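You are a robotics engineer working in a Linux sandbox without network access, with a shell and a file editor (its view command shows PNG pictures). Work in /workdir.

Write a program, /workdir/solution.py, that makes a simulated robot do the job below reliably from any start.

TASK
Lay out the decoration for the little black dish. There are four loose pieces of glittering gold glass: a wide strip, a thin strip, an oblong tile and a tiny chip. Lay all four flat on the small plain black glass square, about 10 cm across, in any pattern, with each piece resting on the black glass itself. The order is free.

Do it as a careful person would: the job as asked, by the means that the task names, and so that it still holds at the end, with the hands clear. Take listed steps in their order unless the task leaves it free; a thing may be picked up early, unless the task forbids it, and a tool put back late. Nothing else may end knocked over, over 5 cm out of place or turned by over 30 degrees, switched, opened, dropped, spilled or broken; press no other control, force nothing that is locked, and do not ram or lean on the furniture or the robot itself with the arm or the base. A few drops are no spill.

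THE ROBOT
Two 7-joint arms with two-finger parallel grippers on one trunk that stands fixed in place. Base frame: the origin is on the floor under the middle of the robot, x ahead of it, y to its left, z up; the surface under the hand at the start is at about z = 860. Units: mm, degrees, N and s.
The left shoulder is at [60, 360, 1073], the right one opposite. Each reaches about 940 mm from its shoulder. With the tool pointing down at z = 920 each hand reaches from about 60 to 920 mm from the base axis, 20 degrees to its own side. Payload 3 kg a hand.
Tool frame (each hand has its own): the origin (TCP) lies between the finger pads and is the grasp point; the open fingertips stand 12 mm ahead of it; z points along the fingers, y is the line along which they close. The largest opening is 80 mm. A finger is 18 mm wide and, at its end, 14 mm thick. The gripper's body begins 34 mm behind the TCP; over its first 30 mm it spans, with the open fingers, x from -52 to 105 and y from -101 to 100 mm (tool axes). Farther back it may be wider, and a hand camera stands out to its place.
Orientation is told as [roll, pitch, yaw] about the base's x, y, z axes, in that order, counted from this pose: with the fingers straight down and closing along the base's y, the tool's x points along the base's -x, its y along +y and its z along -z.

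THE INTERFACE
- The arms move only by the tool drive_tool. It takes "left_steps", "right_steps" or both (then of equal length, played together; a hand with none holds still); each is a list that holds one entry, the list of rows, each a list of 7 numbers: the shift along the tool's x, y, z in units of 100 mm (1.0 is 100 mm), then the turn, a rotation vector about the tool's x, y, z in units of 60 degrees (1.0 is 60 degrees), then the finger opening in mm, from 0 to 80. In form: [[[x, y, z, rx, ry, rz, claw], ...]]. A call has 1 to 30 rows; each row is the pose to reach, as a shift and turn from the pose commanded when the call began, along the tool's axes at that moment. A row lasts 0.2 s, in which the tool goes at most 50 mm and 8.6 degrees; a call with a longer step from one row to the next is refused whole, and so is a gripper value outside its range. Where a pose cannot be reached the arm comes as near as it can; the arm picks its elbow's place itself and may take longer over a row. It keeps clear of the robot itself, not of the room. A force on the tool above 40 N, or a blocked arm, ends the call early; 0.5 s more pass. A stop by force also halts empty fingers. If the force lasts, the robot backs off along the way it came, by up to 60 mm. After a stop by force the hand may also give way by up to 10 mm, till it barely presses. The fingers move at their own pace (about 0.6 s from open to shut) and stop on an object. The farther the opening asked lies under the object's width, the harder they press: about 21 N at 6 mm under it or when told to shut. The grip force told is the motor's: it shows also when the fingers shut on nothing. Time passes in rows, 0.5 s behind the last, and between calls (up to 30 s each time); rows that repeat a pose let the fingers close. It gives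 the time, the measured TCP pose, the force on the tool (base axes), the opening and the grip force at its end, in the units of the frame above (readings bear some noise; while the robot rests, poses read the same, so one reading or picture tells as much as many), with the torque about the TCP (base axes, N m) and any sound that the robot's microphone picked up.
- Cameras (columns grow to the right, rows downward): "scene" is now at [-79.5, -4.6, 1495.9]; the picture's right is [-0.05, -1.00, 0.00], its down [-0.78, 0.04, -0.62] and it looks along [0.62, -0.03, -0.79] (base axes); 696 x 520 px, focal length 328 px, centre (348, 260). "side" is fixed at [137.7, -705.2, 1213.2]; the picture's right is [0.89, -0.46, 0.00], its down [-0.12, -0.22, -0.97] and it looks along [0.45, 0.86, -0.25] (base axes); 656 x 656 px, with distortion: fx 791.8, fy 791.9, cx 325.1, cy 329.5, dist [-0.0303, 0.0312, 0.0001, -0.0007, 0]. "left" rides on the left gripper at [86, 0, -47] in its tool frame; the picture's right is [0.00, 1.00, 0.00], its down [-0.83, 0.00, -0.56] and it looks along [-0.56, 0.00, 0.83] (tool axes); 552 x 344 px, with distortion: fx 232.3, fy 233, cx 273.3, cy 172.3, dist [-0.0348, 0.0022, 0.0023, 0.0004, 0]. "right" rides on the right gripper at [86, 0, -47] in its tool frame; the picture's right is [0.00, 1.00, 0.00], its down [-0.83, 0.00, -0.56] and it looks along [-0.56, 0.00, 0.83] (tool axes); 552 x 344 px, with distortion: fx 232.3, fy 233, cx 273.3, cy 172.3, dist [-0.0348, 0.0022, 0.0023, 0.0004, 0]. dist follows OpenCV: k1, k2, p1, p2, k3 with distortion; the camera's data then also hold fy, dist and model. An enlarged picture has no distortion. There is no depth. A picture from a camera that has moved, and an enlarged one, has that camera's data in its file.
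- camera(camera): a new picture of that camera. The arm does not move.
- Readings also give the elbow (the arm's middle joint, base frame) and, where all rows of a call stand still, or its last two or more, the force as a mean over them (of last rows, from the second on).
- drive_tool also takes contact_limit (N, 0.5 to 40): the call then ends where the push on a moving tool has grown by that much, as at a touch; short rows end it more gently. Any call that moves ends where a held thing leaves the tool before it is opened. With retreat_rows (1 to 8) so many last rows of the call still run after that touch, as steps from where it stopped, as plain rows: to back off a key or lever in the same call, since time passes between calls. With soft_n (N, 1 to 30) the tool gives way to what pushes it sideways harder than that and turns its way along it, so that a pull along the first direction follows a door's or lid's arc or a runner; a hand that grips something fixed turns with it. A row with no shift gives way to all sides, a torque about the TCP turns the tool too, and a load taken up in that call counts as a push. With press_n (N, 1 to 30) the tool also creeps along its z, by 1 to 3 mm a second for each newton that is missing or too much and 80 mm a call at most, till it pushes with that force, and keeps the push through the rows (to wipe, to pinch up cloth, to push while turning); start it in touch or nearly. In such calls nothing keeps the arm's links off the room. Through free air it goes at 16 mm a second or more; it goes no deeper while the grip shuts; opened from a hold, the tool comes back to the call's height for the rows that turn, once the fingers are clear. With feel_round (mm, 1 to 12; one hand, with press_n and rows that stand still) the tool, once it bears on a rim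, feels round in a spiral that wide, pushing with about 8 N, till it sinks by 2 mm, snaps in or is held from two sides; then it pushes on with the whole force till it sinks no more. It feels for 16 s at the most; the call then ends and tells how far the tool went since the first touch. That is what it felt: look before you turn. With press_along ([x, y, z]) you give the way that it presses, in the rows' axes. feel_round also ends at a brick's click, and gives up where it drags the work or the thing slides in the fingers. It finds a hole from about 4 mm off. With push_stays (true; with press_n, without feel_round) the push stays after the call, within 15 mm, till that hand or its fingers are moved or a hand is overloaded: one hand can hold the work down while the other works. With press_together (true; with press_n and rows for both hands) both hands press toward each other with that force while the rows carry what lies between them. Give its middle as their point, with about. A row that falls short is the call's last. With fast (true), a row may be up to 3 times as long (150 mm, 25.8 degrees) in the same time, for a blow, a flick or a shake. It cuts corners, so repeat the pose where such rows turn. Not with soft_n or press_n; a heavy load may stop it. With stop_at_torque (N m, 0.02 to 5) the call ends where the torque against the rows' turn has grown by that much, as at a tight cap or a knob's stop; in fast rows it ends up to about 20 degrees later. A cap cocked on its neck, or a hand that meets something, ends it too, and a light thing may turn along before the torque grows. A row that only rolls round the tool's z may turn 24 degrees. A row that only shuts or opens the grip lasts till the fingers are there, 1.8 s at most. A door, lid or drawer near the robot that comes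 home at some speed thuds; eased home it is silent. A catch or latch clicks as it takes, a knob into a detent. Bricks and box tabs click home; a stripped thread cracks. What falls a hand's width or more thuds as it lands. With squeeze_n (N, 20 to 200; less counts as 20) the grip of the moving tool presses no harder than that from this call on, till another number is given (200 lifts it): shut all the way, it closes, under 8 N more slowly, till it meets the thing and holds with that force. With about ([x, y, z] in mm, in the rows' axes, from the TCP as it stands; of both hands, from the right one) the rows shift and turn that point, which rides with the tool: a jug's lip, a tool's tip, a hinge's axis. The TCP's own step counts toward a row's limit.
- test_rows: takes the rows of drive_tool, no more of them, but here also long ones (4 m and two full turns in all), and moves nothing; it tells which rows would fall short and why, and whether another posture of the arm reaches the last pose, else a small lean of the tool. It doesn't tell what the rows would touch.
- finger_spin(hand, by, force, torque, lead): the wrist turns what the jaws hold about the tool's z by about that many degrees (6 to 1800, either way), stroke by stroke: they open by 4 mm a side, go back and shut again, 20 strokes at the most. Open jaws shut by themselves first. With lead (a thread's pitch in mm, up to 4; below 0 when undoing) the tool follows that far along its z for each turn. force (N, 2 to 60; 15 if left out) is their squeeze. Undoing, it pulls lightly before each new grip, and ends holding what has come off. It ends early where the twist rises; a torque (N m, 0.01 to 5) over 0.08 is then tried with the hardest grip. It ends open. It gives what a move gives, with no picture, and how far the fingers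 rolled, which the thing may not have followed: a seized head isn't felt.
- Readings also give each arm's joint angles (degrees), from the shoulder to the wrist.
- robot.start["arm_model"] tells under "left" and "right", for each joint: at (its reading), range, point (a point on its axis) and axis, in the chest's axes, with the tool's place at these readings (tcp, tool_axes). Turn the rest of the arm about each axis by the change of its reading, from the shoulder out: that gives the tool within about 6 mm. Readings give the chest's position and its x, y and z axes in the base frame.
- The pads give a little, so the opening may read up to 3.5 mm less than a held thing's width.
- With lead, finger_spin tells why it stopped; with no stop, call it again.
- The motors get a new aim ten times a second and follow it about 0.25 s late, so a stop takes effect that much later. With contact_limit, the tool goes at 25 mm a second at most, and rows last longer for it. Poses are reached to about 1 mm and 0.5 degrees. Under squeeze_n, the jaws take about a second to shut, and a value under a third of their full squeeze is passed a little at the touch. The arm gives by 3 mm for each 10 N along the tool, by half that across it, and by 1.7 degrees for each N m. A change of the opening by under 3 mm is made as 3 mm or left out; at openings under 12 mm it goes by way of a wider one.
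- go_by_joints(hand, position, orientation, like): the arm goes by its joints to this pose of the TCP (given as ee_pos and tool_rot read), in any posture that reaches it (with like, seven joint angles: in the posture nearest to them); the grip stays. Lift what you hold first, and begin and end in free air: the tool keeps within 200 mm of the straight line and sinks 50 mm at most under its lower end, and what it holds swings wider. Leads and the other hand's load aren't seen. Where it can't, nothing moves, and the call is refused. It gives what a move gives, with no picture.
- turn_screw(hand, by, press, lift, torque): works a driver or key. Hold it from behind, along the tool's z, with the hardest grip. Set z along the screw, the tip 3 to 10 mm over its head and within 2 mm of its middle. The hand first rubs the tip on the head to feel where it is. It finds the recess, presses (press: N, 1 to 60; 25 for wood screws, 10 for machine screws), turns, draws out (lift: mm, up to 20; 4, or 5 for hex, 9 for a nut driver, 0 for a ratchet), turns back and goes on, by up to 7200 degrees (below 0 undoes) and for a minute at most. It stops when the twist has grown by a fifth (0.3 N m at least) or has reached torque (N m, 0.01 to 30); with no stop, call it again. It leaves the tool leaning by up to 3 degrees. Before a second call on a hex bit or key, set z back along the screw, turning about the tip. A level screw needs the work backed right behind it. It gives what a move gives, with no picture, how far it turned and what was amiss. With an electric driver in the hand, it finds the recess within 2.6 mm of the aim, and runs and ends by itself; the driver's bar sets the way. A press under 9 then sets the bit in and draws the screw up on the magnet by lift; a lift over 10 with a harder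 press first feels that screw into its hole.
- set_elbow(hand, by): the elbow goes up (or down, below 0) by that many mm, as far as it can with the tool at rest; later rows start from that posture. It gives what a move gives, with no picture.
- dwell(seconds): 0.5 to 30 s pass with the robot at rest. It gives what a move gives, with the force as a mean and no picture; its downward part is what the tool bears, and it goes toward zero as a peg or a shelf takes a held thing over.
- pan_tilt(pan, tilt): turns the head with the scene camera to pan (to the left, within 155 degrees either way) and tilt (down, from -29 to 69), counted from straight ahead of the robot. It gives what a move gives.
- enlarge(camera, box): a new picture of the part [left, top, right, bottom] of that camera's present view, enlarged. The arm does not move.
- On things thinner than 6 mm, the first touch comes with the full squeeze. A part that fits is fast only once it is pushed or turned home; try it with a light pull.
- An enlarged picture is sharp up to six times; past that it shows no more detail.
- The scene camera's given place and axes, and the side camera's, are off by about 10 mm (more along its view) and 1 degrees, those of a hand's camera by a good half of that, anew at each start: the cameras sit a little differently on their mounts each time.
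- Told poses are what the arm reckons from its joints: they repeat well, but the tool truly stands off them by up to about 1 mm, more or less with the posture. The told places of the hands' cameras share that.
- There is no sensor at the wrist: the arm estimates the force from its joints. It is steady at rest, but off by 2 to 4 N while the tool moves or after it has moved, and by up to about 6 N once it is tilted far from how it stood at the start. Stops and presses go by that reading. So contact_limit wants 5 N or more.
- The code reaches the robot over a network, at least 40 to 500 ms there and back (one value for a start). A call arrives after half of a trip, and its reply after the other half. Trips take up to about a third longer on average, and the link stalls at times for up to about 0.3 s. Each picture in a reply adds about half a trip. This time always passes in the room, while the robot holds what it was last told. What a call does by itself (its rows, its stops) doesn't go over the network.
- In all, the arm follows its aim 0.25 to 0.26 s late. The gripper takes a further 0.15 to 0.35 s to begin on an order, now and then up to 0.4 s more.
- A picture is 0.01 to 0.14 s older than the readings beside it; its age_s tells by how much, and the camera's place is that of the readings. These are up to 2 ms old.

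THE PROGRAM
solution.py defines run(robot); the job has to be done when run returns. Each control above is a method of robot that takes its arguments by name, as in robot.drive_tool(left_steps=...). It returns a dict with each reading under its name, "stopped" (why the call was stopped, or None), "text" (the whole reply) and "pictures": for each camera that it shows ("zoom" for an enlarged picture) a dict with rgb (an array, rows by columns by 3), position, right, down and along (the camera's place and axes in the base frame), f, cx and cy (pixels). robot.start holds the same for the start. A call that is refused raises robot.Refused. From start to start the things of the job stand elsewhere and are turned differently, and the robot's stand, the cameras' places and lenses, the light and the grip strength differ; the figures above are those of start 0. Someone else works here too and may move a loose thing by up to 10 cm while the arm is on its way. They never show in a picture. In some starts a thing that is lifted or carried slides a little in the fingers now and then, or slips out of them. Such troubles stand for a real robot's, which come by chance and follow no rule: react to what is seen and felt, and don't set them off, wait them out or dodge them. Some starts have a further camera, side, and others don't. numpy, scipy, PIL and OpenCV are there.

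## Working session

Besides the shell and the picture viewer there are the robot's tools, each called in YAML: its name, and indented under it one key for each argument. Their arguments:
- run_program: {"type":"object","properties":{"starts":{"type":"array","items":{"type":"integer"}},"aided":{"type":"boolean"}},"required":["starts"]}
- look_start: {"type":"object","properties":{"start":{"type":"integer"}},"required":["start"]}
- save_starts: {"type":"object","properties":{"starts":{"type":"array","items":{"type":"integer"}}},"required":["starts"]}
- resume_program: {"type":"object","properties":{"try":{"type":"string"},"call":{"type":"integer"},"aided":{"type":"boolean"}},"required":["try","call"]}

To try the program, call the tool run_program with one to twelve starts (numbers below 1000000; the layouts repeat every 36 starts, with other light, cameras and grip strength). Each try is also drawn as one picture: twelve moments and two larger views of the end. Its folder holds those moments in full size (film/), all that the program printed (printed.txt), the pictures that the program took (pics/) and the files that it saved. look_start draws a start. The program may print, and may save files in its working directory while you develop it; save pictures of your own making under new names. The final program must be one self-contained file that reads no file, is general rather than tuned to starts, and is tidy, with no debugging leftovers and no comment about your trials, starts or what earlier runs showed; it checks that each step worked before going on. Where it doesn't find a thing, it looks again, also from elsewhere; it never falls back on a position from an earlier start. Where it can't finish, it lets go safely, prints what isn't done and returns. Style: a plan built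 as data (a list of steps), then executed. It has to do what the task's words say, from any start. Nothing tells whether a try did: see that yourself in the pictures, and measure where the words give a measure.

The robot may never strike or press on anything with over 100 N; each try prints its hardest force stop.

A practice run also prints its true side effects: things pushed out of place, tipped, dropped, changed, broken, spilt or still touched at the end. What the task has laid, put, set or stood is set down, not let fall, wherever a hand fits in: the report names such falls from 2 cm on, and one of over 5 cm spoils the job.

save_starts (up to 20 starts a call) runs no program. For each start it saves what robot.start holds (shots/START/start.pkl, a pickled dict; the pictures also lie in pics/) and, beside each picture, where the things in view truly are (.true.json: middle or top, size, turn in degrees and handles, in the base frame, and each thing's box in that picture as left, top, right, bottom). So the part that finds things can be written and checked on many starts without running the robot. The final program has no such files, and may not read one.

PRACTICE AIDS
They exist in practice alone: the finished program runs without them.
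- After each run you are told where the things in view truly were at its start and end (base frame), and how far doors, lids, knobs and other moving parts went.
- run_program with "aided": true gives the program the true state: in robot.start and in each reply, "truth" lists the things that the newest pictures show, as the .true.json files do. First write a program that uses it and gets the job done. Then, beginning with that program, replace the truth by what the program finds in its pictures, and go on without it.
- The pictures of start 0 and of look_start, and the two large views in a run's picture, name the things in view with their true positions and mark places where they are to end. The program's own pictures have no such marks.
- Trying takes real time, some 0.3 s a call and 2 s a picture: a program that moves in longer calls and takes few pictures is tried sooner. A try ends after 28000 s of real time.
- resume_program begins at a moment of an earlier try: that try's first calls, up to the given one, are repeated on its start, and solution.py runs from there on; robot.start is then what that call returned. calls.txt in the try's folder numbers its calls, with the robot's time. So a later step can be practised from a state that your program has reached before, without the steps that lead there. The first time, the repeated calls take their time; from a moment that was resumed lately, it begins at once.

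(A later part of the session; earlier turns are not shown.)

```bash
cd /workdir && sed -n 420,1000p dev/main.py
```

```text
def triangulate(first, second):
    """A piece and the height of its top from two sightings (view, rect at PIECE_TOP); None if it moved."""
    (view_a, rect_a), (view_b, rect_b) = first, second
    slope = view_b.slope_to(rect_b.centre, PIECE_TOP)
    parallax = view_a.slope_to(rect_a.centre, PIECE_TOP) - slope
    apart = rect_b.centre - rect_a.centre
    rise = parallax @ apart / (parallax @ parallax + 0.02)
    if distance(apart, rise * parallax) > 2.5 or not -5 < rise < 8:
        return None
    return replace(rect_b, centre=rect_b.centre + rise * slope), PIECE_TOP + rise


# ------------------------------------------------- choosing grips and places

class Ground:
    """What lies around a piece, from several views: glare shows in one, a thing in all."""

    def __init__(self, views, rect, top):
        charts = [Chart(view, rect.centre, rect.length / 2 + 35, top, 0.5) for view in views]
        self.chart, self.rect = charts[0], rect
        own = rect.outside(self.chart.places) < 1.5
        levels = np.min([np.where(c.shown, 1 + c.pale.astype(int) - c.blue, 3) for c in charts], axis=0)
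        self.levels = np.where(levels == 3, 0, levels)
        others = np.any([chart.gold for chart in charts], axis=0) & ~own
        self.to_gold = self.chart.distance_to(solid(others, 3))
        beside = rect.outside(self.chart.places) > 3
        self.to_step = [self.chart.distance_to(solid((self.levels > level) & beside, 5)) for level in range(3)]

    def clearances(self, grip):
        """The fingers' room to other gold glass, and to ground higher than the piece lies on."""
        near = Rect(grip.centre, grip.yaw, FINGER_WIDTH, grip.span + 12).samples()
        near = near[self.rect.outside(near) > 3]
        level = int(np.percentile(self.chart.read(self.levels, near), 35))
        points = np.vstack([finger.samples() for finger in grip.fingers()])
        return self.chart.read(self.to_gold, points).min(), self.chart.read(self.to_step[level], points).min()


def solid(mask, cells):
    """The mask without specks and hairlines."""
    return cv2.morphologyEx(mask.astype(np.uint8), cv2.MORPH_OPEN, np.ones((cells, cells))).astype(bool)


def choose_grip(rect, ground, failed, arm):
    """The most central pinch across the piece for which the fingers have room."""
    options = []
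    for turn, span, depth in ((0, rect.width, rect.length), (90, rect.length, rect.width)):
        limit = abs(depth - FINGER_WIDTH) / 2 + 1
        for shift, gap in product(np.linspace(-limit, limit, 2 * int(limit / 1.5) + 3), (5.0, 3.5)):
            centre = rect.centre + shift * heading(rect.angle + turn)
            grip = Grip(centre, arm.easy_yaw(centre, rect.angle + turn), span, depth,
                        min(span + 2 * gap, WIDEST_OPENING))
            to_gold, to_step = ground.clearances(grip)
            cost = (3 * abs(shift) / limit + 0.06 * (span - rect.width) + 0.01 * turn + 1.5 * (5 - gap)
                    + 4 * shortfall(to_gold, 4) ** 2 + 1.5 * shortfall(to_step, 3.5) ** 2
                    + sum(7 * grip.is_near(other, 70) + 15 * grip.is_near(other, 12) for other in failed)
                    + shortfall(FULL_REACH - 15, arm.reach(centre)))
            options.append((cost, grip))
    return min(options, key=lambda option: option[0])[1]


def choose_place(piece, grip, offset, square, others, arm):
    """The grip's pose that puts the piece in its slot, or as near to it as there is room."""
    turn = 0 if grip.span == piece.width else 90
    steps = np.arange(-72, 73, 4.0)
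    shifts = sorted(grid(steps, steps).reshape(-1, 2), key=np.linalg.norm)
    best_cost, best = np.inf, None
    for shift, extra in product(shifts, (0, 90)):
        cost = 0.1 * np.linalg.norm(shift)
        if cost > best_cost:
            break
        rect = Rect(square.world(piece.slot[:2] + shift), square.angle + piece.slot[2] + extra,
                    piece.length, piece.width)
        margin = rect.margin_in(square)
        if margin < 4:
            continue
        yaw = arm.easy_yaw(rect.centre, rect.angle + turn)
        pose = replace(grip, centre=rect.centre - offset * heading(yaw), yaw=yaw)
        to_piece = min((rect.gap_to(other) for other in others), default=np.inf)
        to_fingers = min((finger.gap_to(other) for other in others for finger in pose.fingers()), default=np.inf)
        cost += (extra / 30 + 0.3 * shortfall(margin, 10) ** 2 + 0.5 * shortfall(to_piece, 8) ** 2
                 + 2 * shortfall(to_fingers, 3) ** 2 + shortfall(FULL_REACH - 5, arm.reach(pose.centre)))
        if cost < best_cost:
            best_cost, best = cost, pose
    return best


# ------------------------------------------------------------------ the arms

class Link:
    """Passes calls to the robot and keeps its newest readings."""

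    def __init__(self, robot):
        self.robot, self.readings = robot, dict(robot.start)

    def call(self, control, **arguments):
        try:
            reply = getattr(self.robot, control)(**arguments)
        except self.robot.Refused as refusal:
            raise Setback(f"{control} was refused: {refusal}") from refusal
        self.readings.update(reply)
        return reply

    def picture(self, camera, box=None):
        if box is None:
            return self.call("camera", camera=camera)["pictures"][camera]
        return self.call("enlarge", camera=camera, box=box)["pictures"]["zoom"]


class Arm:
    """One arm, its fingers always pointing straight down, and its camera."""

    def __init__(self, link, side):
        self.link, self.side = link, side
        self.shoulder = np.array(SHOULDERS[side])
        self.claw = WIDEST_OPENING
        self.mount, self.calibrated = np.zeros(6), False
        self.lens = link.readings["pictures"][side]
        self.lens_in_tool = {axis: self.lens[axis] @ self.axes for axis in ("right", "down", "along")}
        self.lens_offset = (self.lens["position"] - self.position) @ self.axes

    @property
    def position(self):
        return np.array(self.link.readings[f"{self.side}_ee_pos"], float)

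    @property
    def axes(self):
        return Rotation.from_euler("xyz", self.link.readings[f"{self.side}_tool_rot"], degrees=True).as_matrix() @ TOOL_DOWN

    @property
    def yaw(self):
        bearing = self.bearing(self.position[:2])
        return bearing + wrap(self.link.readings[f"{self.side}_tool_rot"][2] - bearing)

    @property
    def opening(self):
        return self.link.readings[f"{self.side}_opening"]

    def reach(self, place):
        return distance(place, self.shoulder)

    def bearing(self, place):
        x, y = place - self.shoulder
        return float(np.degrees(np.arctan2(y, x)))

    def easy_yaw(self, place, angle):
        """Of the two yaws along this angle, the one that twists the wrist least."""
        return self.bearing(place) + wrap(angle - self.bearing(place), 180)

    def drive(self, shifts, turns, **options):
        rows = [[*(np.asarray(shift) @ self.axes / 100).tolist(), *(np.asarray(turn) / 60).tolist(), float(self.claw)]
                for shift, turn in zip(shifts, turns)]
        return self.link.call("drive_tool", **{f"{self.side}_steps": [rows]}, **options)["stopped"]

    def move(self, place=None, z=None, yaw=None, pace=40.0):
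        """Goes straight to a pose, pace mm a row, and checks that it got there."""
        start, start_yaw = self.position, self.yaw
        goal = np.append(start[:2] if place is None else place, start[2] if z is None else z)
        yaw = start_yaw if yaw is None else yaw
        if abs(yaw - start_yaw) > 170:
            self.move((start + goal)[:2] / 2, (start + goal)[2] / 2, (start_yaw + yaw) / 2, pace)
            return self.move(goal[:2], goal[2], yaw, pace)
        count = min(29, 1 + int(max(distance(start, goal) / pace, abs(yaw - start_yaw) / 7.5)))
        shares = [row / count for row in range(1, count + 1)] + [1.0]
        level = Rotation.from_euler("z", yaw, degrees=True).as_matrix() @ TOOL_DOWN
        turn = Rotation.from_matrix(self.axes.T @ level).as_rotvec(degrees=True)
        stopped = self.drive([share * (goal - start) for share in shares], [share * turn for share in shares])
        if stopped or distance(self.position, goal) > 8:
            raise Setback(f"the {self.side} hand did not get to {goal.round()}: {stopped or 'out of reach'}")

    def travel(self, place, z, yaw):
        """Moves the empty hand: up first, then over, then down."""
        cruise = max(z, LOOK_Z) if distance(place, self.position[:2]) > 150 else max(z, HOVER_Z)
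        if self.position[2] < min(cruise, LOOK_Z) - 10:
            self.move(z=min(cruise, LOOK_Z), pace=25)
        self.move(place, cruise, yaw)
        if z < cruise:
            self.move(place, z, yaw, pace=25)

    def aim(self, target, turn, lag, z):
        """Puts the camera lag mm short of a target, as far as the arm reaches."""
        yaw = self.bearing(target) + turn
        place = target + (self.lens_offset[0] - lag) * heading(yaw)
        place = self.shoulder + np.clip(self.reach(place), *LOOK_REACH) * heading(self.bearing(place))
        self.travel(place, z, yaw)

    def park(self):
        place = np.array(PARKING[self.side])
        if distance(self.position, [*place, PARK_Z]) > 20:
            self.travel(place, PARK_Z, self.bearing(place))

    def set_claw(self, opening):
        self.claw = opening
        self.drive(np.zeros((3, 3)), np.zeros((3, 3)))

    def touch_down(self, surface):
        """Lowers the hand till it touches; gives the fingertips' height. An early stop is felt again."""
        for limit in (5, 6, 7):
            start = self.position[2]
            fall = start - TIP - (surface - 7)
            depths = np.linspace(0, fall, int(np.clip(fall, 2, 30)) + 1)[1:]
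            stopped = self.drive(np.outer(depths, [0, 0, -1]), np.zeros((len(depths), 3)), contact_limit=limit)
            if not stopped:
                raise Setback("the fingers found no surface")
            if self.position[2] - TIP < surface + 1.8 or start - self.position[2] < 0.5:
                break
        return self.position[2] - TIP

    def look(self, area=None, z=PIECE_TOP):
        """A view from the hand, enlarged to an area of the bench if one is given."""
        box = None
        if area is not None:
            pose = {axis: self.axes @ way for axis, way in self.lens_in_tool.items()}
            whole = View({**self.lens, **pose, "position": self.position + self.axes @ self.lens_offset}, self.mount)
            box = whole.box_around(at_height(area.samples(10), z))
        picture = self.link.picture(self.side, box)
        return View(picture, self.mount, (self.position, self.axes, self.opening))


# ------------------------------------------------------------------- the job

class Job:
    """What is known about the bench, and the steps that the plan is made of."""

    def __init__(self, robot):
        self.link = Link(robot)
        self.arms = [Arm(self.link, side) for side in ("left", "right")]
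        self.arm = self.arms[0]  # the arm at work; the other one is parked
        self.misses = 0  # looks and steps that came to nothing
        self.square, self.square_lost = None, True
        self.leads = {piece: [] for piece in PIECES}  # where to look for each piece first
        self.spots = []  # gold patches that the head saw and no hand has looked at yet
        self.on_square = {}  # pieces seen on or at the square, and where
        self.set_on_square = set()  # pieces whose last move was a set-down there
        self.laid = set()  # those of them that were seen to lie well
        self.failed_grips = []
        # The piece being worked on.
        self.piece = None
        self.sighting = None  # a view from above, and the piece's outline in it
        self.top = PIECE_TOP
        self.stopover = None  # where it is passed on, if no arm reaches both it and the square
        self.grip, self.holding = None, False
        self.offset = 0.0  # of its middle from the TCP, along the yaw

    # Arms and head.

    def take(self, arm):
        for other in self.arms:
            if other is not arm:
                other.park()
        self.arm = arm
        return arm

    def take_arm_for(self, place, also):
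        """Takes the arm that suits a place and, if it can be, a second place."""
        def strain(arm):
            reaches = [arm.reach(place), arm.reach(also)]
            stretch = max(shortfall(min(reaches), EASY_REACH[0]), shortfall(EASY_REACH[1], max(reaches)))
            return (stretch - 40 * arm.calibrated + 10 * min(shortfall(FULL_REACH - 15, reaches[1]), 30)
                    + 100 * shortfall(FULL_REACH - 10, reaches[0]))

        return self.take(min(self.arms, key=strain))

    def park(self):
        self.arm.park()
        self.take(self.arm)

    def head_view(self):
        self.park()
        self.link.call("pan_tilt", pan=10.0 * self.variation, tilt=46.0)
        return View(self.link.picture("scene"))

    @property
    def variation(self):
        """Changes with each miss, so that a new try looks from elsewhere."""
        return (0, 1, -1)[self.misses % 3]

    def head_charts(self, step):
        """Charts of the work area from the head: the whole of it, then enlarged parts."""
        whole = self.head_view()
        yield Chart(whole, AREA_CENTRE, AREA_HALF, PIECE_TOP, step)
        half = AREA_HALF / (2, 3)
        for index in product((1, -1), (0, -2, 2)):
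            part = Rect(AREA_CENTRE + half * index, 0, *(2 * half)).grown(70)
            box = whole.box_around(at_height(part.samples(100), PIECE_TOP))
            if box is not None:
                self.park()
                yield Chart(View(self.link.picture("scene", box)), part.centre, part.half, PIECE_TOP, step)

    def hand_chart(self, place, step):
        """A chart of the wider surroundings of a place, from a hand held high."""
        arm = self.take_arm_for(place, place if self.square is None else self.square.centre)
        arm.aim(place, 35 * self.variation, 140, SEARCH_Z)
        return Chart(arm.look(Rect(place, arm.yaw, 300, 300)), place, 170, PIECE_TOP, step)

    # The square.

    def note_square(self, square):
        if self.square is not None:
            self.on_square = {piece: rect.moved_with(self.square, square) for piece, rect in self.on_square.items()}
        self.square, self.square_lost = square, False

    def find_square(self):
        """Searches for the square if it is lost: where it last was, from the head, then all over."""
        if not self.square_lost:
            return
        nearby = [] if self.square is None else [self.square.centre]
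        for chart in chain((self.hand_chart(place, 2.0) for place in nearby), self.head_charts(3.0),
                           (self.hand_chart(place, 2.0) for place in SEARCH_GRID)):
            square = match_square(chart)
            if square is not None:
                old = (self.square or square).angle
                return self.note_square(replace(square, angle=old + wrap(square.angle - old, 90)))
        raise Setback("the black square is not to be seen")

    def sight_square(self, turn, lag, z):
        """Looks at the square with the empty hand, and searches for it anew if it has gone."""
        arm = self.arm
        for _ in range(4):
            self.find_square()
            self.take(arm).aim(self.square.centre, turn + 15 * self.variation, lag, z)
            view = arm.look(self.square.grown(30), SQUARE_TOP)
            square = measure_square(view, self.square, 40)
            if square is None:
                self.square_lost = True
                self.misses += 1
                continue
            shift = distance(square.centre, self.square.centre)
            self.note_square(square)
            if shift < 20:
                return view, square
        raise Setback("the black square does not show clearly from the hand")

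    def calibrate(self):
        """Finds how the working arm's camera truly sits on its hand, better with each view."""
        arm, sightings = self.arm, []
        for turn, lag, z in CALIBRATION_VIEWS:
            sightings.append(self.sight_square(turn, lag, z))
            mount, square, worst = solve_mount(sightings)
            if worst > 0.8 or (np.abs(mount) > 4 * MOUNT_SPREAD).any():
                arm.mount = np.zeros(6)
                raise Setback("the views of the square do not agree")
            arm.mount = mount
            self.note_square(square)
        arm.calibrated = True

    def inspect(self):
        """Sees which of the pieces that were set down lie whole on the square, clear of each other."""
        found = {}
        for turn, lag, z in INSPECTION_VIEWS:
            view, square = self.sight_square(turn, lag, z)
            found = {**find_pieces(Chart(view, square.centre, 90, PIECE_TOP, 0.5)), **found}
            if self.set_on_square <= set(found):
                break
        self.on_square = found
        self.leads.update({piece: [rect.centre] for piece, rect in found.items()})
        self.laid = {piece for piece in self.set_on_square & set(found)
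                     if found[piece].margin_in(self.square) > 2
                     and all(found[piece].gap_to(found[other]) > 0.5 for other in found if other != piece)}

    # Finding a piece.

    def sight_pieces(self, place, half):
        """Looks down on a place with a calibrated camera and notes every piece seen there."""
        arm = self.take_arm_for(place, self.square.centre)
        if not arm.calibrated:
            self.calibrate()
        arm.aim(place, 40 * self.variation, max(half, 70), LOOK_Z)
        view = arm.look(Rect(place, arm.yaw, 2 * half, 2 * half))
        found = find_pieces(Chart(view, place, half + 25, PIECE_TOP, 0.5))
        self.leads.update({piece: [rect.centre] for piece, rect in found.items()})
        return view, found

    def head_spots(self):
        """Gold patches seen from the head: those left over from before, then new ones."""
        for spots in chain([self.spots], map(gold_spots, self.head_charts(1.5))):
            self.spots = spots
            while spots:
                yield spots.pop(0)

    def gold_places(self, leads):
        """Gold patches around the leads, then around what the head sees, then all over the bench."""
        searched, seen = [], []
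        for area in chain(leads, self.head_spots(), SEARCH_GRID):
            if self.in_reach(area, 60) and all(distance(area, other) > 70 for other in searched):
                searched.append(area)
                for spot in gold_spots(self.hand_chart(area, 1.0)):
                    known = seen + [self.on_square[piece].centre for piece in self.laid]
                    if self.in_reach(spot, 30) and all(distance(spot, other) > 12 for other in known):
                        seen.append(spot)
                        yield spot

    def in_reach(self, place, slack):
        in_area = (np.abs(place - AREA_CENTRE) < AREA_HALF - 20).all()
        return in_area and min(arm.reach(place) for arm in self.arms) < FULL_REACH + slack

    def likely_places(self):
        leads = self.leads[self.piece]
        yield from leads
        for spot in self.gold_places(leads):
            if self.piece in self.sight_pieces(spot, 85)[1]:
                yield from self.leads[self.piece] * 2

    def locate(self):
        piece = self.piece
        for place in self.likely_places():
            view, found = self.sight_pieces(place, piece.length / 2 + 35)
            if piece in found:
                self.sighting = (view, found[piece])
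                return
            self.misses += 1
        raise Setback(f"the {piece.name} is not to be seen")

    def plan_route(self):
        """If the arm at the piece can't reach the square, finds free bench that both arms reach."""
        self.stopover = None
        if self.arm.reach(self.square.centre) > FULL_REACH - 10:
            chart = Chart(self.head_view(), AREA_CENTRE, AREA_HALF, SQUARE_TOP, 3.0)
            room = np.maximum(chart.distance_to(~chart.blue), chart.distance_to(~chart.dark))
            for arm in self.arms:
                room[np.linalg.norm(chart.places - arm.shoulder, axis=-1) > EASY_REACH[1]] = 0
            if room.max() < 70:
                raise Setback("there is no free place to pass the piece to the other hand")
            self.stopover = chart.places[np.unravel_index(room.argmax(), room.shape)]

    # Picking it up.

    def sight_from_grip(self, grip, rect):
        """Looks at the piece from over the grip; against glare also from behind and ahead of it."""
        arm = self.arm
        arm.claw = grip.opening
        for back, z in ((0, HOVER_Z), (30, HOVER_Z + 5), (-15, HOVER_Z + 30)):
            if arm.reach(grip.centre - back * heading(grip.yaw)) > FULL_REACH:
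                continue
            arm.travel(grip.centre - back * heading(grip.yaw), z, grip.yaw)
            view = arm.look(rect.grown(28))
            found = find_pieces(Chart(view, rect.centre, rect.length / 2 + 45, PIECE_TOP, 0.5))
            if self.piece in found:
                self.leads[self.piece] = [found[self.piece].centre]
                return view, found[self.piece]
        raise Setback(f"the {self.piece.name} does not show where it was")

    def approach(self):
        """Hovers over the best grip, measuring the piece and its height again from there."""
        view, rect = self.sighting
        views = [view]
        grip = choose_grip(rect, Ground(views, rect, PIECE_TOP), self.failed_grips, self.arm)
        for _ in range(3):
            sighting = self.sight_from_grip(grip, rect)
            measured = triangulate(self.sighting, sighting)
            if measured is None:
                raise Setback(f"the {self.piece.name} has moved")
            rect, self.top = measured
            views.append(sighting[0])
            hover, grip = grip, choose_grip(rect, Ground(views, rect, self.top), self.failed_grips, self.arm)
            if grip.is_near(hover, 5):
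                break
        self.grip = grip
        self.offset = float((rect.centre - grip.centre) @ heading(grip.yaw))

    def pick(self):
        arm, grip = self.arm, self.grip
        self.failed_grips.append(grip)
        arm.claw = grip.opening
        arm.move(grip.centre, HOVER_Z - 10, grip.yaw, pace=15)
        arm.move(grip.centre, max(self.top, PIECE_TOP) + TIP + 6, grip.yaw, pace=8)
        layers = max(2, round((self.top - BENCH) / GLASS))
        if arm.touch_down(self.top - GLASS) > BENCH + layers * GLASS - 1:
            raise Setback(f"a finger came down on something beside the {self.piece.name}")
        self.set_on_square.discard(self.piece)
        self.laid.discard(self.piece)
        self.on_square.pop(self.piece, None)
        arm.set_claw(0)
        self.check_hold()
        self.holding = True
        arm.move(z=max(CARRY_Z, arm.position[2] + 8), pace=4)
        self.check_hold()
        self.failed_grips.pop()

    def check_hold(self):
        slack = 2.0 if self.piece.length - self.piece.width < 4 else 0.0
        if not max(self.grip.span - 3.5 - slack, 2.0) < self.arm.opening < self.grip.span + 1.5 + slack:
            raise Setback(f"the fingers do not hold the {self.piece.name} by its edges")

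    def held_place(self):
        return self.arm.position[:2] + self.offset * heading(self.arm.yaw)

    # Laying it down.

    def place_pose(self):
        return choose_place(self.piece, self.grip, self.offset, self.square, list(self.on_square.values()), self.arm)

    def carry(self):
        """Takes the piece low over to its place, following the square if that has been moved."""
        arm = self.arm
        if self.stopover is not None:
            arm.move(self.stopover, CARRY_Z, arm.bearing(self.stopover), pace=25)
            self.lower_and_release(BENCH)
            raise Setback(f"the {self.piece.name} is passed on to the other hand")
        pose = self.place_pose()
        for _ in range(4):
            if arm.reach(pose.centre) > FULL_REACH:
                raise Setback("the square is out of this arm's reach")
            arm.move(pose.centre, CARRY_Z, pose.yaw, pace=25)
            self.check_hold()
            square = measure_square(arm.look(), self.square, 110)
            if square is None:
                arm.move(pose.centre - 90 * heading(pose.yaw), CARRY_Z + 5, pace=25)
                square = measure_square(arm.look(), self.square, 110)
            if square is None:
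                self.square_lost = True
                raise Setback("the black square is no longer where it was")
            self.note_square(square)
            pose = self.place_pose()
            if distance(pose.centre, arm.position[:2]) < 5 and abs(pose.yaw - arm.yaw) < 5:
                return arm.move(pose.centre, CARRY_Z - 4, pose.yaw, pace=8)
        raise Setback("the place on the square does not settle")

    def lower_and_release(self, surface):
        arm = self.arm
        arm.touch_down(surface)
        self.leads[self.piece] = [self.held_place()]
        self.holding = False
        arm.move(z=arm.position[2] + 1.2)  # the tips must not drag the glass below as they part
        arm.set_claw(self.grip.opening)
        arm.move(z=HOVER_Z, pace=8)

    def set_down(self):
        self.check_hold()
        self.lower_and_release(SQUARE_TOP)
        self.set_on_square.add(self.piece)

    def confirm(self):
        self.inspect()
        if self.piece not in self.laid:
            raise Setback(f"the {self.piece.name} does not lie free on the square")

    def recover(self):
        """After a setback: puts back what the hand holds, or notes where it was lost, and frees the hand."""
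        arm = self.arm
        self.misses += 1
        if self.holding and arm.opening > 1.5:
            arm.move(z=CARRY_Z, pace=8)
            arm.move(self.grip.centre, CARRY_Z, self.grip.yaw, pace=25)
            self.lower_and_release(self.top - GLASS)
        if self.holding:
            self.leads[self.piece] = [self.held_place()] + self.leads[self.piece]
            self.holding = False
        if arm.claw == 0:
            arm.set_claw(self.grip.opening)
        if arm.position[2] < HOVER_Z - 5:
            arm.move(z=HOVER_Z, pace=8)


# ------------------------------------------------------------------ the plan

@dataclass(frozen=True)
class Task:
    title: str
    steps: tuple
    piece: Piece = None


LAYING_STEPS = (Job.find_square, Job.locate, Job.plan_route, Job.approach,
                Job.pick, Job.carry, Job.set_down, Job.confirm)


def build_plan():
    """Every piece is laid; later rounds take up only what does not lie well by then."""
    laying = [Task(f"lay the {piece.name}", LAYING_STEPS, piece) for piece in PIECES]
    return laying * ROUNDS + [Task("take the hands away", (Job.park,))]


def attempt(job, task):
    """Runs a task's steps, and begins it anew after a setback."""
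    job.piece = task.piece
    for _ in range(TRIES_PER_TASK):
        try:
            for step in task.steps:
                step(job)
            print(f"done: {task.title}")
```

```bash
cd /workdir && cat dev/recorder.py dev/inject.py dev/cfgA.py; ls runs; cat dev/show.py
```

```text
# ---- development recorder (not part of the final program)
_run = run
def run(robot):
    import pickle, traceback, builtins
    log=[]; state={'truth':{}}; out=open('trace.txt','w'); G=globals()
    def tr(*a): builtins.print(*a,file=out); out.flush()
    def both(*a): builtins.print(*a); tr(*a)
    G['print']=both
    def note(reply):
        for t in reply.get('truth') or []:
            if 'dichroic' in t['name'] or 'black' in t['name'] or 'sheet' in t['name']:
                v=(t['centre'],t['yaw'],t['tilt']); old=state['truth'].get(t['name'])
                if old is None or distance(old[0],v[0])>1.5 or abs(wrap(old[1]-v[1]))>2 or abs(old[2]-v[2])>2:
                    tr('      TRUTH',t['name'],v); state['truth'][t['name']]=v
    note(robot.start)
    call=Link.call
    def logged(self,control,**a):
        r=call(self,control,**a); n=len(log)+1
        log.append((control,a,{k:v for k,v in r.items() if k!='text'}))
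        if control=='drive_tool':
            h='left' if 'left_steps' in a else 'right'
            tr(f"  {n} t={r['time']} {h} {r[h+'_ee_pos']} {r[h+'_tool_rot']} op={r[h+'_opening']} F={r[h+'_force']}",'TOUCH' if 'contact_limit' in a else '',(r['stopped'] or '').replace('the force on the tool changed by as much as was asked; the commanded pose now lies on the row','felt')[:(34 if 'contact_limit' in a else 250)], '| '+str(r.get('sound') or r.get('sounds') or ''))
        else: tr(f'  {n} {control} {a}'[:200])
        note(r); return r
    Link.call=logged
    def fmt(v):
        if isinstance(v,Rect): return f'R({v.centre.round(1)},{v.angle:.1f})'
        if isinstance(v,Grip): return f'G({v.centre.round(1)},{v.yaw:.1f},span {v.span},open {v.opening})'
        if isinstance(v,Piece): return v.name
        if isinstance(v,dict): return '{'+', '.join(f'{fmt(k)}:{fmt(x)}' for k,x in v.items())+'}'
        if isinstance(v,(list,tuple)): return '('+', '.join(fmt(x) for x in v)+')'
        if isinstance(v,np.ndarray): return str(v.round(2))
        if isinstance(v,float): return f'{v:.2f}'
        return str(v)
    def trace(name):
        f=G[name]
        def g(*a):
            r=f(*a); tr('    >',name,fmt(r))
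            return r
        G[name]=g
    for name in ('find_pieces','measure_square','solve_mount','triangulate','choose_grip','choose_place','gold_spots'): trace(name)
    try: _run(robot)
    except Exception: traceback.print_exc(); raise
    finally: pickle.dump({'log':log},open('log.pkl','wb')); builtins.print('calls',len(log))


# ---- development fault injection (not part of the final program)
_run2 = run
def run(robot):
    global LAYING_STEPS
    rng=np.random.default_rng(int(abs(robot.start['left_ee_pos'][0]*10+robot.start['right_ee_pos'][1]*1000)))
    todo={p:list(INJECT(p,rng)) for p in PIECES}
    def pop(job,kind):
        q=todo[job.piece]
        if q and q[0][0]==kind: return q.pop(0)
    def carry(job):
        f=pop(job,'drop'); arm=job.arm
        if f:
            pose=job.place_pose(); a=job.held_place(); way=(pose.centre-a)/distance(pose.centre,a)
            if f[1]=='share': spot=a+f[2]*(pose.centre-a)
            elif f[1]=='rim':
                spot=next(p for p in a+np.outer(np.arange(0,600),way) if job.square.outside(p)<f[2])
            elif f[1]=='sheet':
                t=next(t for t in robot.start['truth'] if 'big black' in t['name']); S=Rect(np.array(t['centre'][:2]),t['yaw'],401,277)
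                spot=next((p for p in a+np.outer(np.arange(0,600),way) if S.outside(p)>f[2]),a)
            elif f[1]=='on': spot=job.on_square[PIECES[f[2]]].world(f[3])
            yaw=(arm.yaw+pose.yaw)/2
            arm.move(spot-job.offset*heading(yaw),CARRY_Z,yaw,pace=25); print('INJECT',f,spot.round())
            arm.set_claw(job.grip.opening); arm.set_claw(0)
            arm.move(arm.position[:2]+40*way,CARRY_Z,yaw,pace=25)
            raise Setback('injected slip')
        f=pop(job,'square')
        if f:
            print('INJECT',f); old=job.square; new=replace(old,centre=old.centre+f[1]*heading(f[2]),angle=old.angle+f[3]); job.note_square(new)
        Job.carry(job)
    def pick(job):
        f=pop(job,'gone')
        if f:
            print('INJECT',f); d=f[1]*heading(f[2]); job.grip=replace(job.grip,centre=job.grip.centre+d); job.leads[job.piece]=[job.leads[job.piece][0]+d]
            job.arm.move(job.grip.centre,HOVER_Z)
        Job.pick(job)
    def set_down(job):
        f=pop(job,'slide')
        if f:
            print('INJECT',f); job.arm.move(job.arm.position[:2]+f[1]*heading(job.square.angle+f[2]))
        Job.set_down(job)
    LAYING_STEPS=tuple({Job.carry:carry,Job.pick:pick,Job.set_down:set_down}.get(s,s) for s in LAYING_STEPS)
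    _run2(robot)
def INJECT(p,rng):
    k=rng.integers(3)
    yield [('drop','share',rng.uniform(.2,.85)),('drop','rim',rng.uniform(-4,4)),('drop','sheet',rng.uniform(-4,4))][k]
003_start0
004_start0
005_start0
005_start1
005_start9
006_start17
006_start28
006_start29
006_start35
006_start4
006_start9
007_start13
007_start2
007_start23
007_start24
007_start3
007_start31
007_start32
007_start33
007_start35
007_start5
007_start6
007_start7
008_start44
008_start46
008_start47
008_start48
008_start50
008_start51
008_start52
008_start54
008_start55
008_start56
008_start60
008_start69
009_start21
009_start22
009_start25
009_start26
009_start27
009_start30
import sys,pickle,cv2,numpy as np
# show.py OUT run:n,n,n run:n ...
ims=[]
for a in sys.argv[2:]:
    run,ns=a.split(':'); L=pickle.load(open(f'runs/{run}/log.pkl','rb'))['log']
    for n in map(int,ns.split(',')):
        im=cv2.resize(list(L[n-1][2]['pictures'].values())[0]['rgb'],(552,347)).copy()
        cv2.putText(im,f'{run} {n}',(3,14),0,.5,(255,0,0),1); ims.append(im)
while len(ims)%3: ims.append(ims[0]*0)
cv2.imwrite(sys.argv[1],np.vstack([np.hstack(ims[i:i+3]) for i in range(0,len(ims),3)])[:,:,::-1])
```

```bash
cd /workdir && sed -n 995,1020p dev/main.py; cat runs/009_start25/printed.txt; grep -n "INJECT\|setback\|done:" runs/009_start25/trace.txt | head -60
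```

```text
    job.piece = task.piece
    for _ in range(TRIES_PER_TASK):
        try:
            for step in task.steps:
                step(job)
            print(f"done: {task.title}")
            return
        except Setback as setback:
            print(f"setback ({task.title}): {setback}")
        try:
            job.recover()
        except Setback as setback:
            print(f"setback (free the hand): {setback}")


def run(robot):
    job = Job(robot)
    for task in build_plan():
        if task.piece not in job.laid:
            attempt(job, task)
    missing = [piece.name for piece in PIECES if piece not in job.laid]
    print(f"not done: {', '.join(missing)}" if missing else "all four pieces lie flat on the black square")
INJECT ('drop', 'sheet', 0.254581084587274) [575. -34.]
setback (lay the wide strip): injected slip
done: lay the wide strip
INJECT ('drop', 'share', 0.3580928140285653) [623.  24.]
setback (lay the thin strip): injected slip
done: lay the thin strip
INJECT ('drop', 'rim', -1.1096954507072168) [514. -37.]
setback (lay the oblong tile): injected slip
done: lay the oblong tile
INJECT ('drop', 'sheet', 0.2750531382962613) [575. -25.]
setback (lay the tiny chip): injected slip
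setback (lay the tiny chip): the fingers do not hold the tiny chip by its edges
setback (lay the tiny chip): the fingers do not hold the tiny chip by its edges
setback (lay the tiny chip): the fingers do not hold the tiny chip by its edges
setback (lay the tiny chip): the fingers do not hold the tiny chip by its edges
setback (lay the tiny chip): the fingers do not hold the tiny chip by its edges
setback (lay the tiny chip): the fingers do not hold the tiny chip by its edges
setback (lay the tiny chip): the fingers do not hold the tiny chip by its edges
setback (lay the tiny chip): the fingers do not hold the tiny chip by its edges
setback (lay the tiny chip): the fingers do not hold the tiny chip by its edges
setback (lay the tiny chip): the fingers do not hold the tiny chip by its edges
setback (lay the tiny chip): the fingers do not hold the tiny chip by its edges
done: take the hands away
not done: tiny chip
calls 278
58:INJECT ('drop', 'sheet', 0.254581084587274) [575. -34.]
63:setback (lay the wide strip): injected slip
101:done: lay the wide strip
121:INJECT ('drop', 'share', 0.3580928140285653) [623.  24.]
126:setback (lay the thin strip): injected slip
163:done: lay the thin strip
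184:INJECT ('drop', 'rim', -1.1096954507072168) [514. -37.]
189:setback (lay the oblong tile): injected slip
228:done: lay the oblong tile
249:INJECT ('drop', 'sheet', 0.2750531382962613) [575. -25.]
254:setback (lay the tiny chip): injected slip
272:setback (lay the tiny chip): the fingers do not hold the tiny chip by its edges
290:setback (lay the tiny chip): the fingers do not hold the tiny chip by its edges
308:setback (lay the tiny chip): the fingers do not hold the tiny chip by its edges
326:setback (lay the tiny chip): the fingers do not hold the tiny chip by its edges
344:setback (lay the tiny chip): the fingers do not hold the tiny chip by its edges
362:setback (lay the tiny chip): the fingers do not hold the tiny chip by its edges
380:setback (lay the tiny chip): the fingers do not hold the tiny chip by its edges
398:setback (lay the tiny chip): the fingers do not hold the tiny chip by its edges
416:setback (lay the tiny chip): the fingers do not hold the tiny chip by its edges
434:setback (lay the tiny chip): the fingers do not hold the tiny chip by its edges
452:setback (lay the tiny chip): the fingers do not hold the tiny chip by its edges
457:done: take the hands away
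458:not done: tiny chip
```

```bash
cd /workdir && sed -n 245,310p runs/009_start25/trace.txt | cut -c1-220; python3 dev/show.py view/c25.png 009_start25:144,145,146,147,148,149 2>&1 | tail -1
```

```text
      TRUTH small dichroic glass chip ([713.0, 67.0, 876.0], 163.0, 0)
    > choose_place G([488.3 -82.6],-93.3,span 8.0,open 18.0)
  139 t=213.6 left [575.4, -24.3, 886.7] [0.0, -0.1, -54.2] op=6.8 F=[-0.3, 0.3, 2.2]   | 
      TRUTH small dichroic glass chip ([576.0, -25.0, 876.0], 124.0, 0)
INJECT ('drop', 'sheet', 0.2750531382962613) [575. -25.]
  140 t=215.2 left [575.4, -24.1, 886.7] [0.0, -0.1, -54.2] op=17.8 F=[-0.3, 0.4, 2.3]   | 
      TRUTH small dichroic glass chip ([576.0, -25.0, 861.0], 124.0, 0)
  141 t=216.9 left [575.4, -24.1, 886.7] [0.0, -0.1, -54.2] op=0.0 F=[-0.3, 0.5, 2.3]   | 
  142 t=218.1 left [541.8, -46.5, 887.1] [0.0, -0.1, -54.2] op=0.0 F=[-0.8, 0.4, 0.9]   | 
setback (lay the tiny chip): injected slip
  143 t=219.7 left [541.9, -46.4, 887.0] [0.0, -0.1, -54.5] op=18.0 F=[-0.8, 0.5, 1.2]   | 
  144 t=221.1 left [541.8, -46.2, 910.6] [0.0, -0.1, -54.5] op=18.0 F=[-0.5, 0.7, 1.7]   | 
  145 t=222.7 left [541.8, -46.2, 1000.0] [0.0, -0.1, -54.5] op=18.0 F=[-1.2, 0.5, 1.4]   | 
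  146 t=225.1 left [558.2, -47.0, 999.8] [0.3, 0.2, 0.0] op=18.0 F=[-0.4, 0.3, 2.0]   | 
  147 enlarge {'camera': 'left', 'box': [219, 66, 329, 161]}
    > find_pieces {tiny chip:R([574.1 -25.1],135.0)}
    > choose_grip G([574.1 -25.1],-45.0,span 8.0,open 18.0)
  148 t=227.6 left [574.2, -25.6, 910.2] [0.0, 0.0, -45.2] op=18.0 F=[-0.1, 1.1, 2.5]   | 
  149 enlarge {'camera': 'left', 'box': [205, 154, 345, 248]}
    > find_pieces {tiny chip:R([573.7 -22.5],129.0)}
    > triangulate (R([576.  -24.6],129.0), 862.65)
    > choose_grip G([576.  -24.6],-51.0,span 8.0,open 18.0)
  150 t=228.8 left [575.9, -24.1, 899.3] [0.1, 0.0, -50.8] op=18.0 F=[0.2, 0.7, 3.0]   | 
  151 t=230.1 left [575.6, -24.9, 884.0] [0.0, 0.0, -51.2] op=18.0 F=[-0.8, 0.9, 2.0]   | 
  152 t=233.1 left [575.2, -24.6, 875.2] [0.0, 0.0, -51.2] op=18.0 F=[-0.9, 0.0, 2.5] TOUCH stopped in row 12 (left hand): fel | 
  153 t=234.6 left [575.2, -24.6, 875.2] [0.0, 0.1, -51.2] op=18.0 F=[-0.7, -0.2, 2.3] TOUCH stopped in row 4 (left hand): felt | 
  154 t=236.0 left [575.2, -24.6, 875.2] [0.0, 0.0, -51.2] op=0.0 F=[-0.9, -0.2, 2.2]   | 
setback (lay the tiny chip): the fingers do not hold the tiny chip by its edges
  155 t=237.6 left [575.2, -24.6, 875.2] [0.0, 0.0, -51.2] op=18.0 F=[-1.0, -0.5, 2.2]   | 
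  156 t=239.4 left [575.3, -24.4, 909.6] [0.0, 0.1, -51.2] op=18.0 F=[-0.5, 0.2, 1.6]   | 
  157 t=241.0 left [575.7, -24.4, 1000.5] [0.0, 0.0, -51.2] op=18.0 F=[-1.7, 0.2, 2.3]   | 
  158 t=242.6 left [577.1, -38.2, 999.6] [-0.1, -0.1, -76.6] op=18.0 F=[-0.8, 0.5, 1.7]   | 
  159 enlarge {'camera': 'left', 'box': [220, 66, 330, 161]}
    > find_pieces {tiny chip:R([575.7 -23.3],126.0)}
    > choose_grip G([575.7 -23.3],36.0,span 10.0,open 20.0)
  160 t=246.8 left [575.5, -23.2, 910.4] [-0.3, 0.1, 35.8] op=21.1 F=[-0.5, -0.6, 2.0]   | 
  161 enlarge {'camera': 'left', 'box': [204, 157, 346, 247]}
    > find_pieces {tiny chip:R([574.3 -25.8],126.0)}
    > triangulate (R([576.1 -24.4],126.0), 863.44)
    > choose_grip G([576.1 -24.4],36.0,span 10.0,open 20.0)
  162 t=248.1 left [576.5, -24.3, 899.9] [0.1, -0.2, 36.3] op=21.1 F=[-0.7, 0.3, 1.5]   | 
  163 t=249.3 left [576.6, -24.5, 884.0] [0.2, -0.2, 35.8] op=21.1 F=[0.0, 0.1, 3.1]   | 
  164 t=252.5 left [576.7, -24.6, 875.3] [0.2, -0.2, 35.8] op=21.1 F=[-0.8, 0.8, 2.4] TOUCH stopped in row 13 (left hand): fel | 
  165 t=253.9 left [576.7, -24.7, 875.3] [0.2, -0.2, 35.8] op=21.1 F=[-0.5, 1.0, 2.4] TOUCH stopped in row 4 (left hand): felt | 
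  166 t=255.5 left [576.7, -24.7, 875.3] [0.2, -0.2, 35.8] op=0.0 F=[-0.7, 1.0, 2.1]   | 
setback (lay the tiny chip): the fingers do not hold the tiny chip by its edges
  167 t=256.9 left [576.7, -24.7, 875.3] [0.2, -0.2, 35.8] op=20.0 F=[-0.4, 1.1, 2.2]   | 
  168 t=258.7 left [576.4, -24.1, 909.6] [-0.3, 0.1, 35.8] op=20.0 F=[-0.7, 0.7, 1.5]   | 
  169 t=260.3 left [576.3, -24.0, 1000.1] [-0.1, 0.1, 35.8] op=20.0 F=[-0.9, -0.2, 1.8]   | 
  170 t=263.1 left [587.0, -36.0, 999.5] [0.0, 0.5, -37.1] op=20.0 F=[-1.7, 0.5, 3.1]   | 
  171 enlarge {'camera': 'left', 'box': [220, 67, 330, 162]}
    > find_pieces {tiny chip:R([575.8 -24.4],126.0)}
    > choose_grip G([575.8 -24.4],-54.0,span 8.0,open 18.0)
  172 t=264.7 left [575.9, -24.2, 910.4] [0.2, -0.2, -53.6] op=16.9 F=[-1.6, 0.2, 2.9]   | 
  173 enlarge {'camera': 'left', 'box': [205, 154, 344, 248]}
    > find_pieces {tiny chip:R([575.1 -22.5],126.0)}
    > triangulate (R([576.9 -24.9],126.0), 862.63)
    > choose_grip G([576.9 -24.9],-54.0,span 8.0,open 18.0)
  174 t=266.0 left [578.0, -25.3, 900.4] [-0.2, 0.0, -54.1] op=16.9 F=[-0.9, 0.4, 3.7]   | 
  175 t=267.4 left [576.8, -24.3, 884.3] [-0.2, 0.0, -54.1] op=16.9 F=[-1.5, 0.9, 1.6]   | 
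  176 t=270.2 left [576.6, -24.4, 875.3] [-0.2, 0.1, -54.1] op=16.9 F=[-0.6, 0.9, 3.2] TOUCH stopped in row 11 (left hand): fel | 
  177 t=271.7 left [576.6, -24.3, 875.3] [-0.2, 0.1, -54.1] op=16.9 F=[-0.8, 0.7, 3.2] TOUCH stopped in row 4 (left hand): felt | 
  178 t=273.1 left [576.6, -24.3, 875.3] [-0.2, 0.1, -54.1] op=0.0 F=[-0.6, 0.5, 3.1]   | 
setback (lay the tiny chip): the fingers do not hold the tiny chip by its edges
  179 t=274.7 left [576.6, -24.3, 875.3] [-0.2, 0.1, -54.1] op=18.0 F=[-0.6, 0.4, 2.8]   | 
  180 t=276.5 left [576.1, -24.9, 910.2] [0.2, -0.3, -54.1] op=18.0 F=[-0.9, 0.9, 2.0]   | 
IndexError: list index out of range
```

```bash
cd /workdir && python3 dev/show.py view/c25.png 009_start25:147,149,159,161,171,173 2>&1 | tail -1; grep -n "TRUTH.*sheet" runs/009_start25/trace.txt
```

```text
6:      TRUTH big black glass sheet ([714.0, -57.0, 861.0], -90.0, 0)
7:      TRUTH long clear glass sheet ([909.0, 157.0, 864.0], 53.0, 1)
8:      TRUTH big white glass sheet ([826.0, -179.0, 864.0], -90.0, 0)
```

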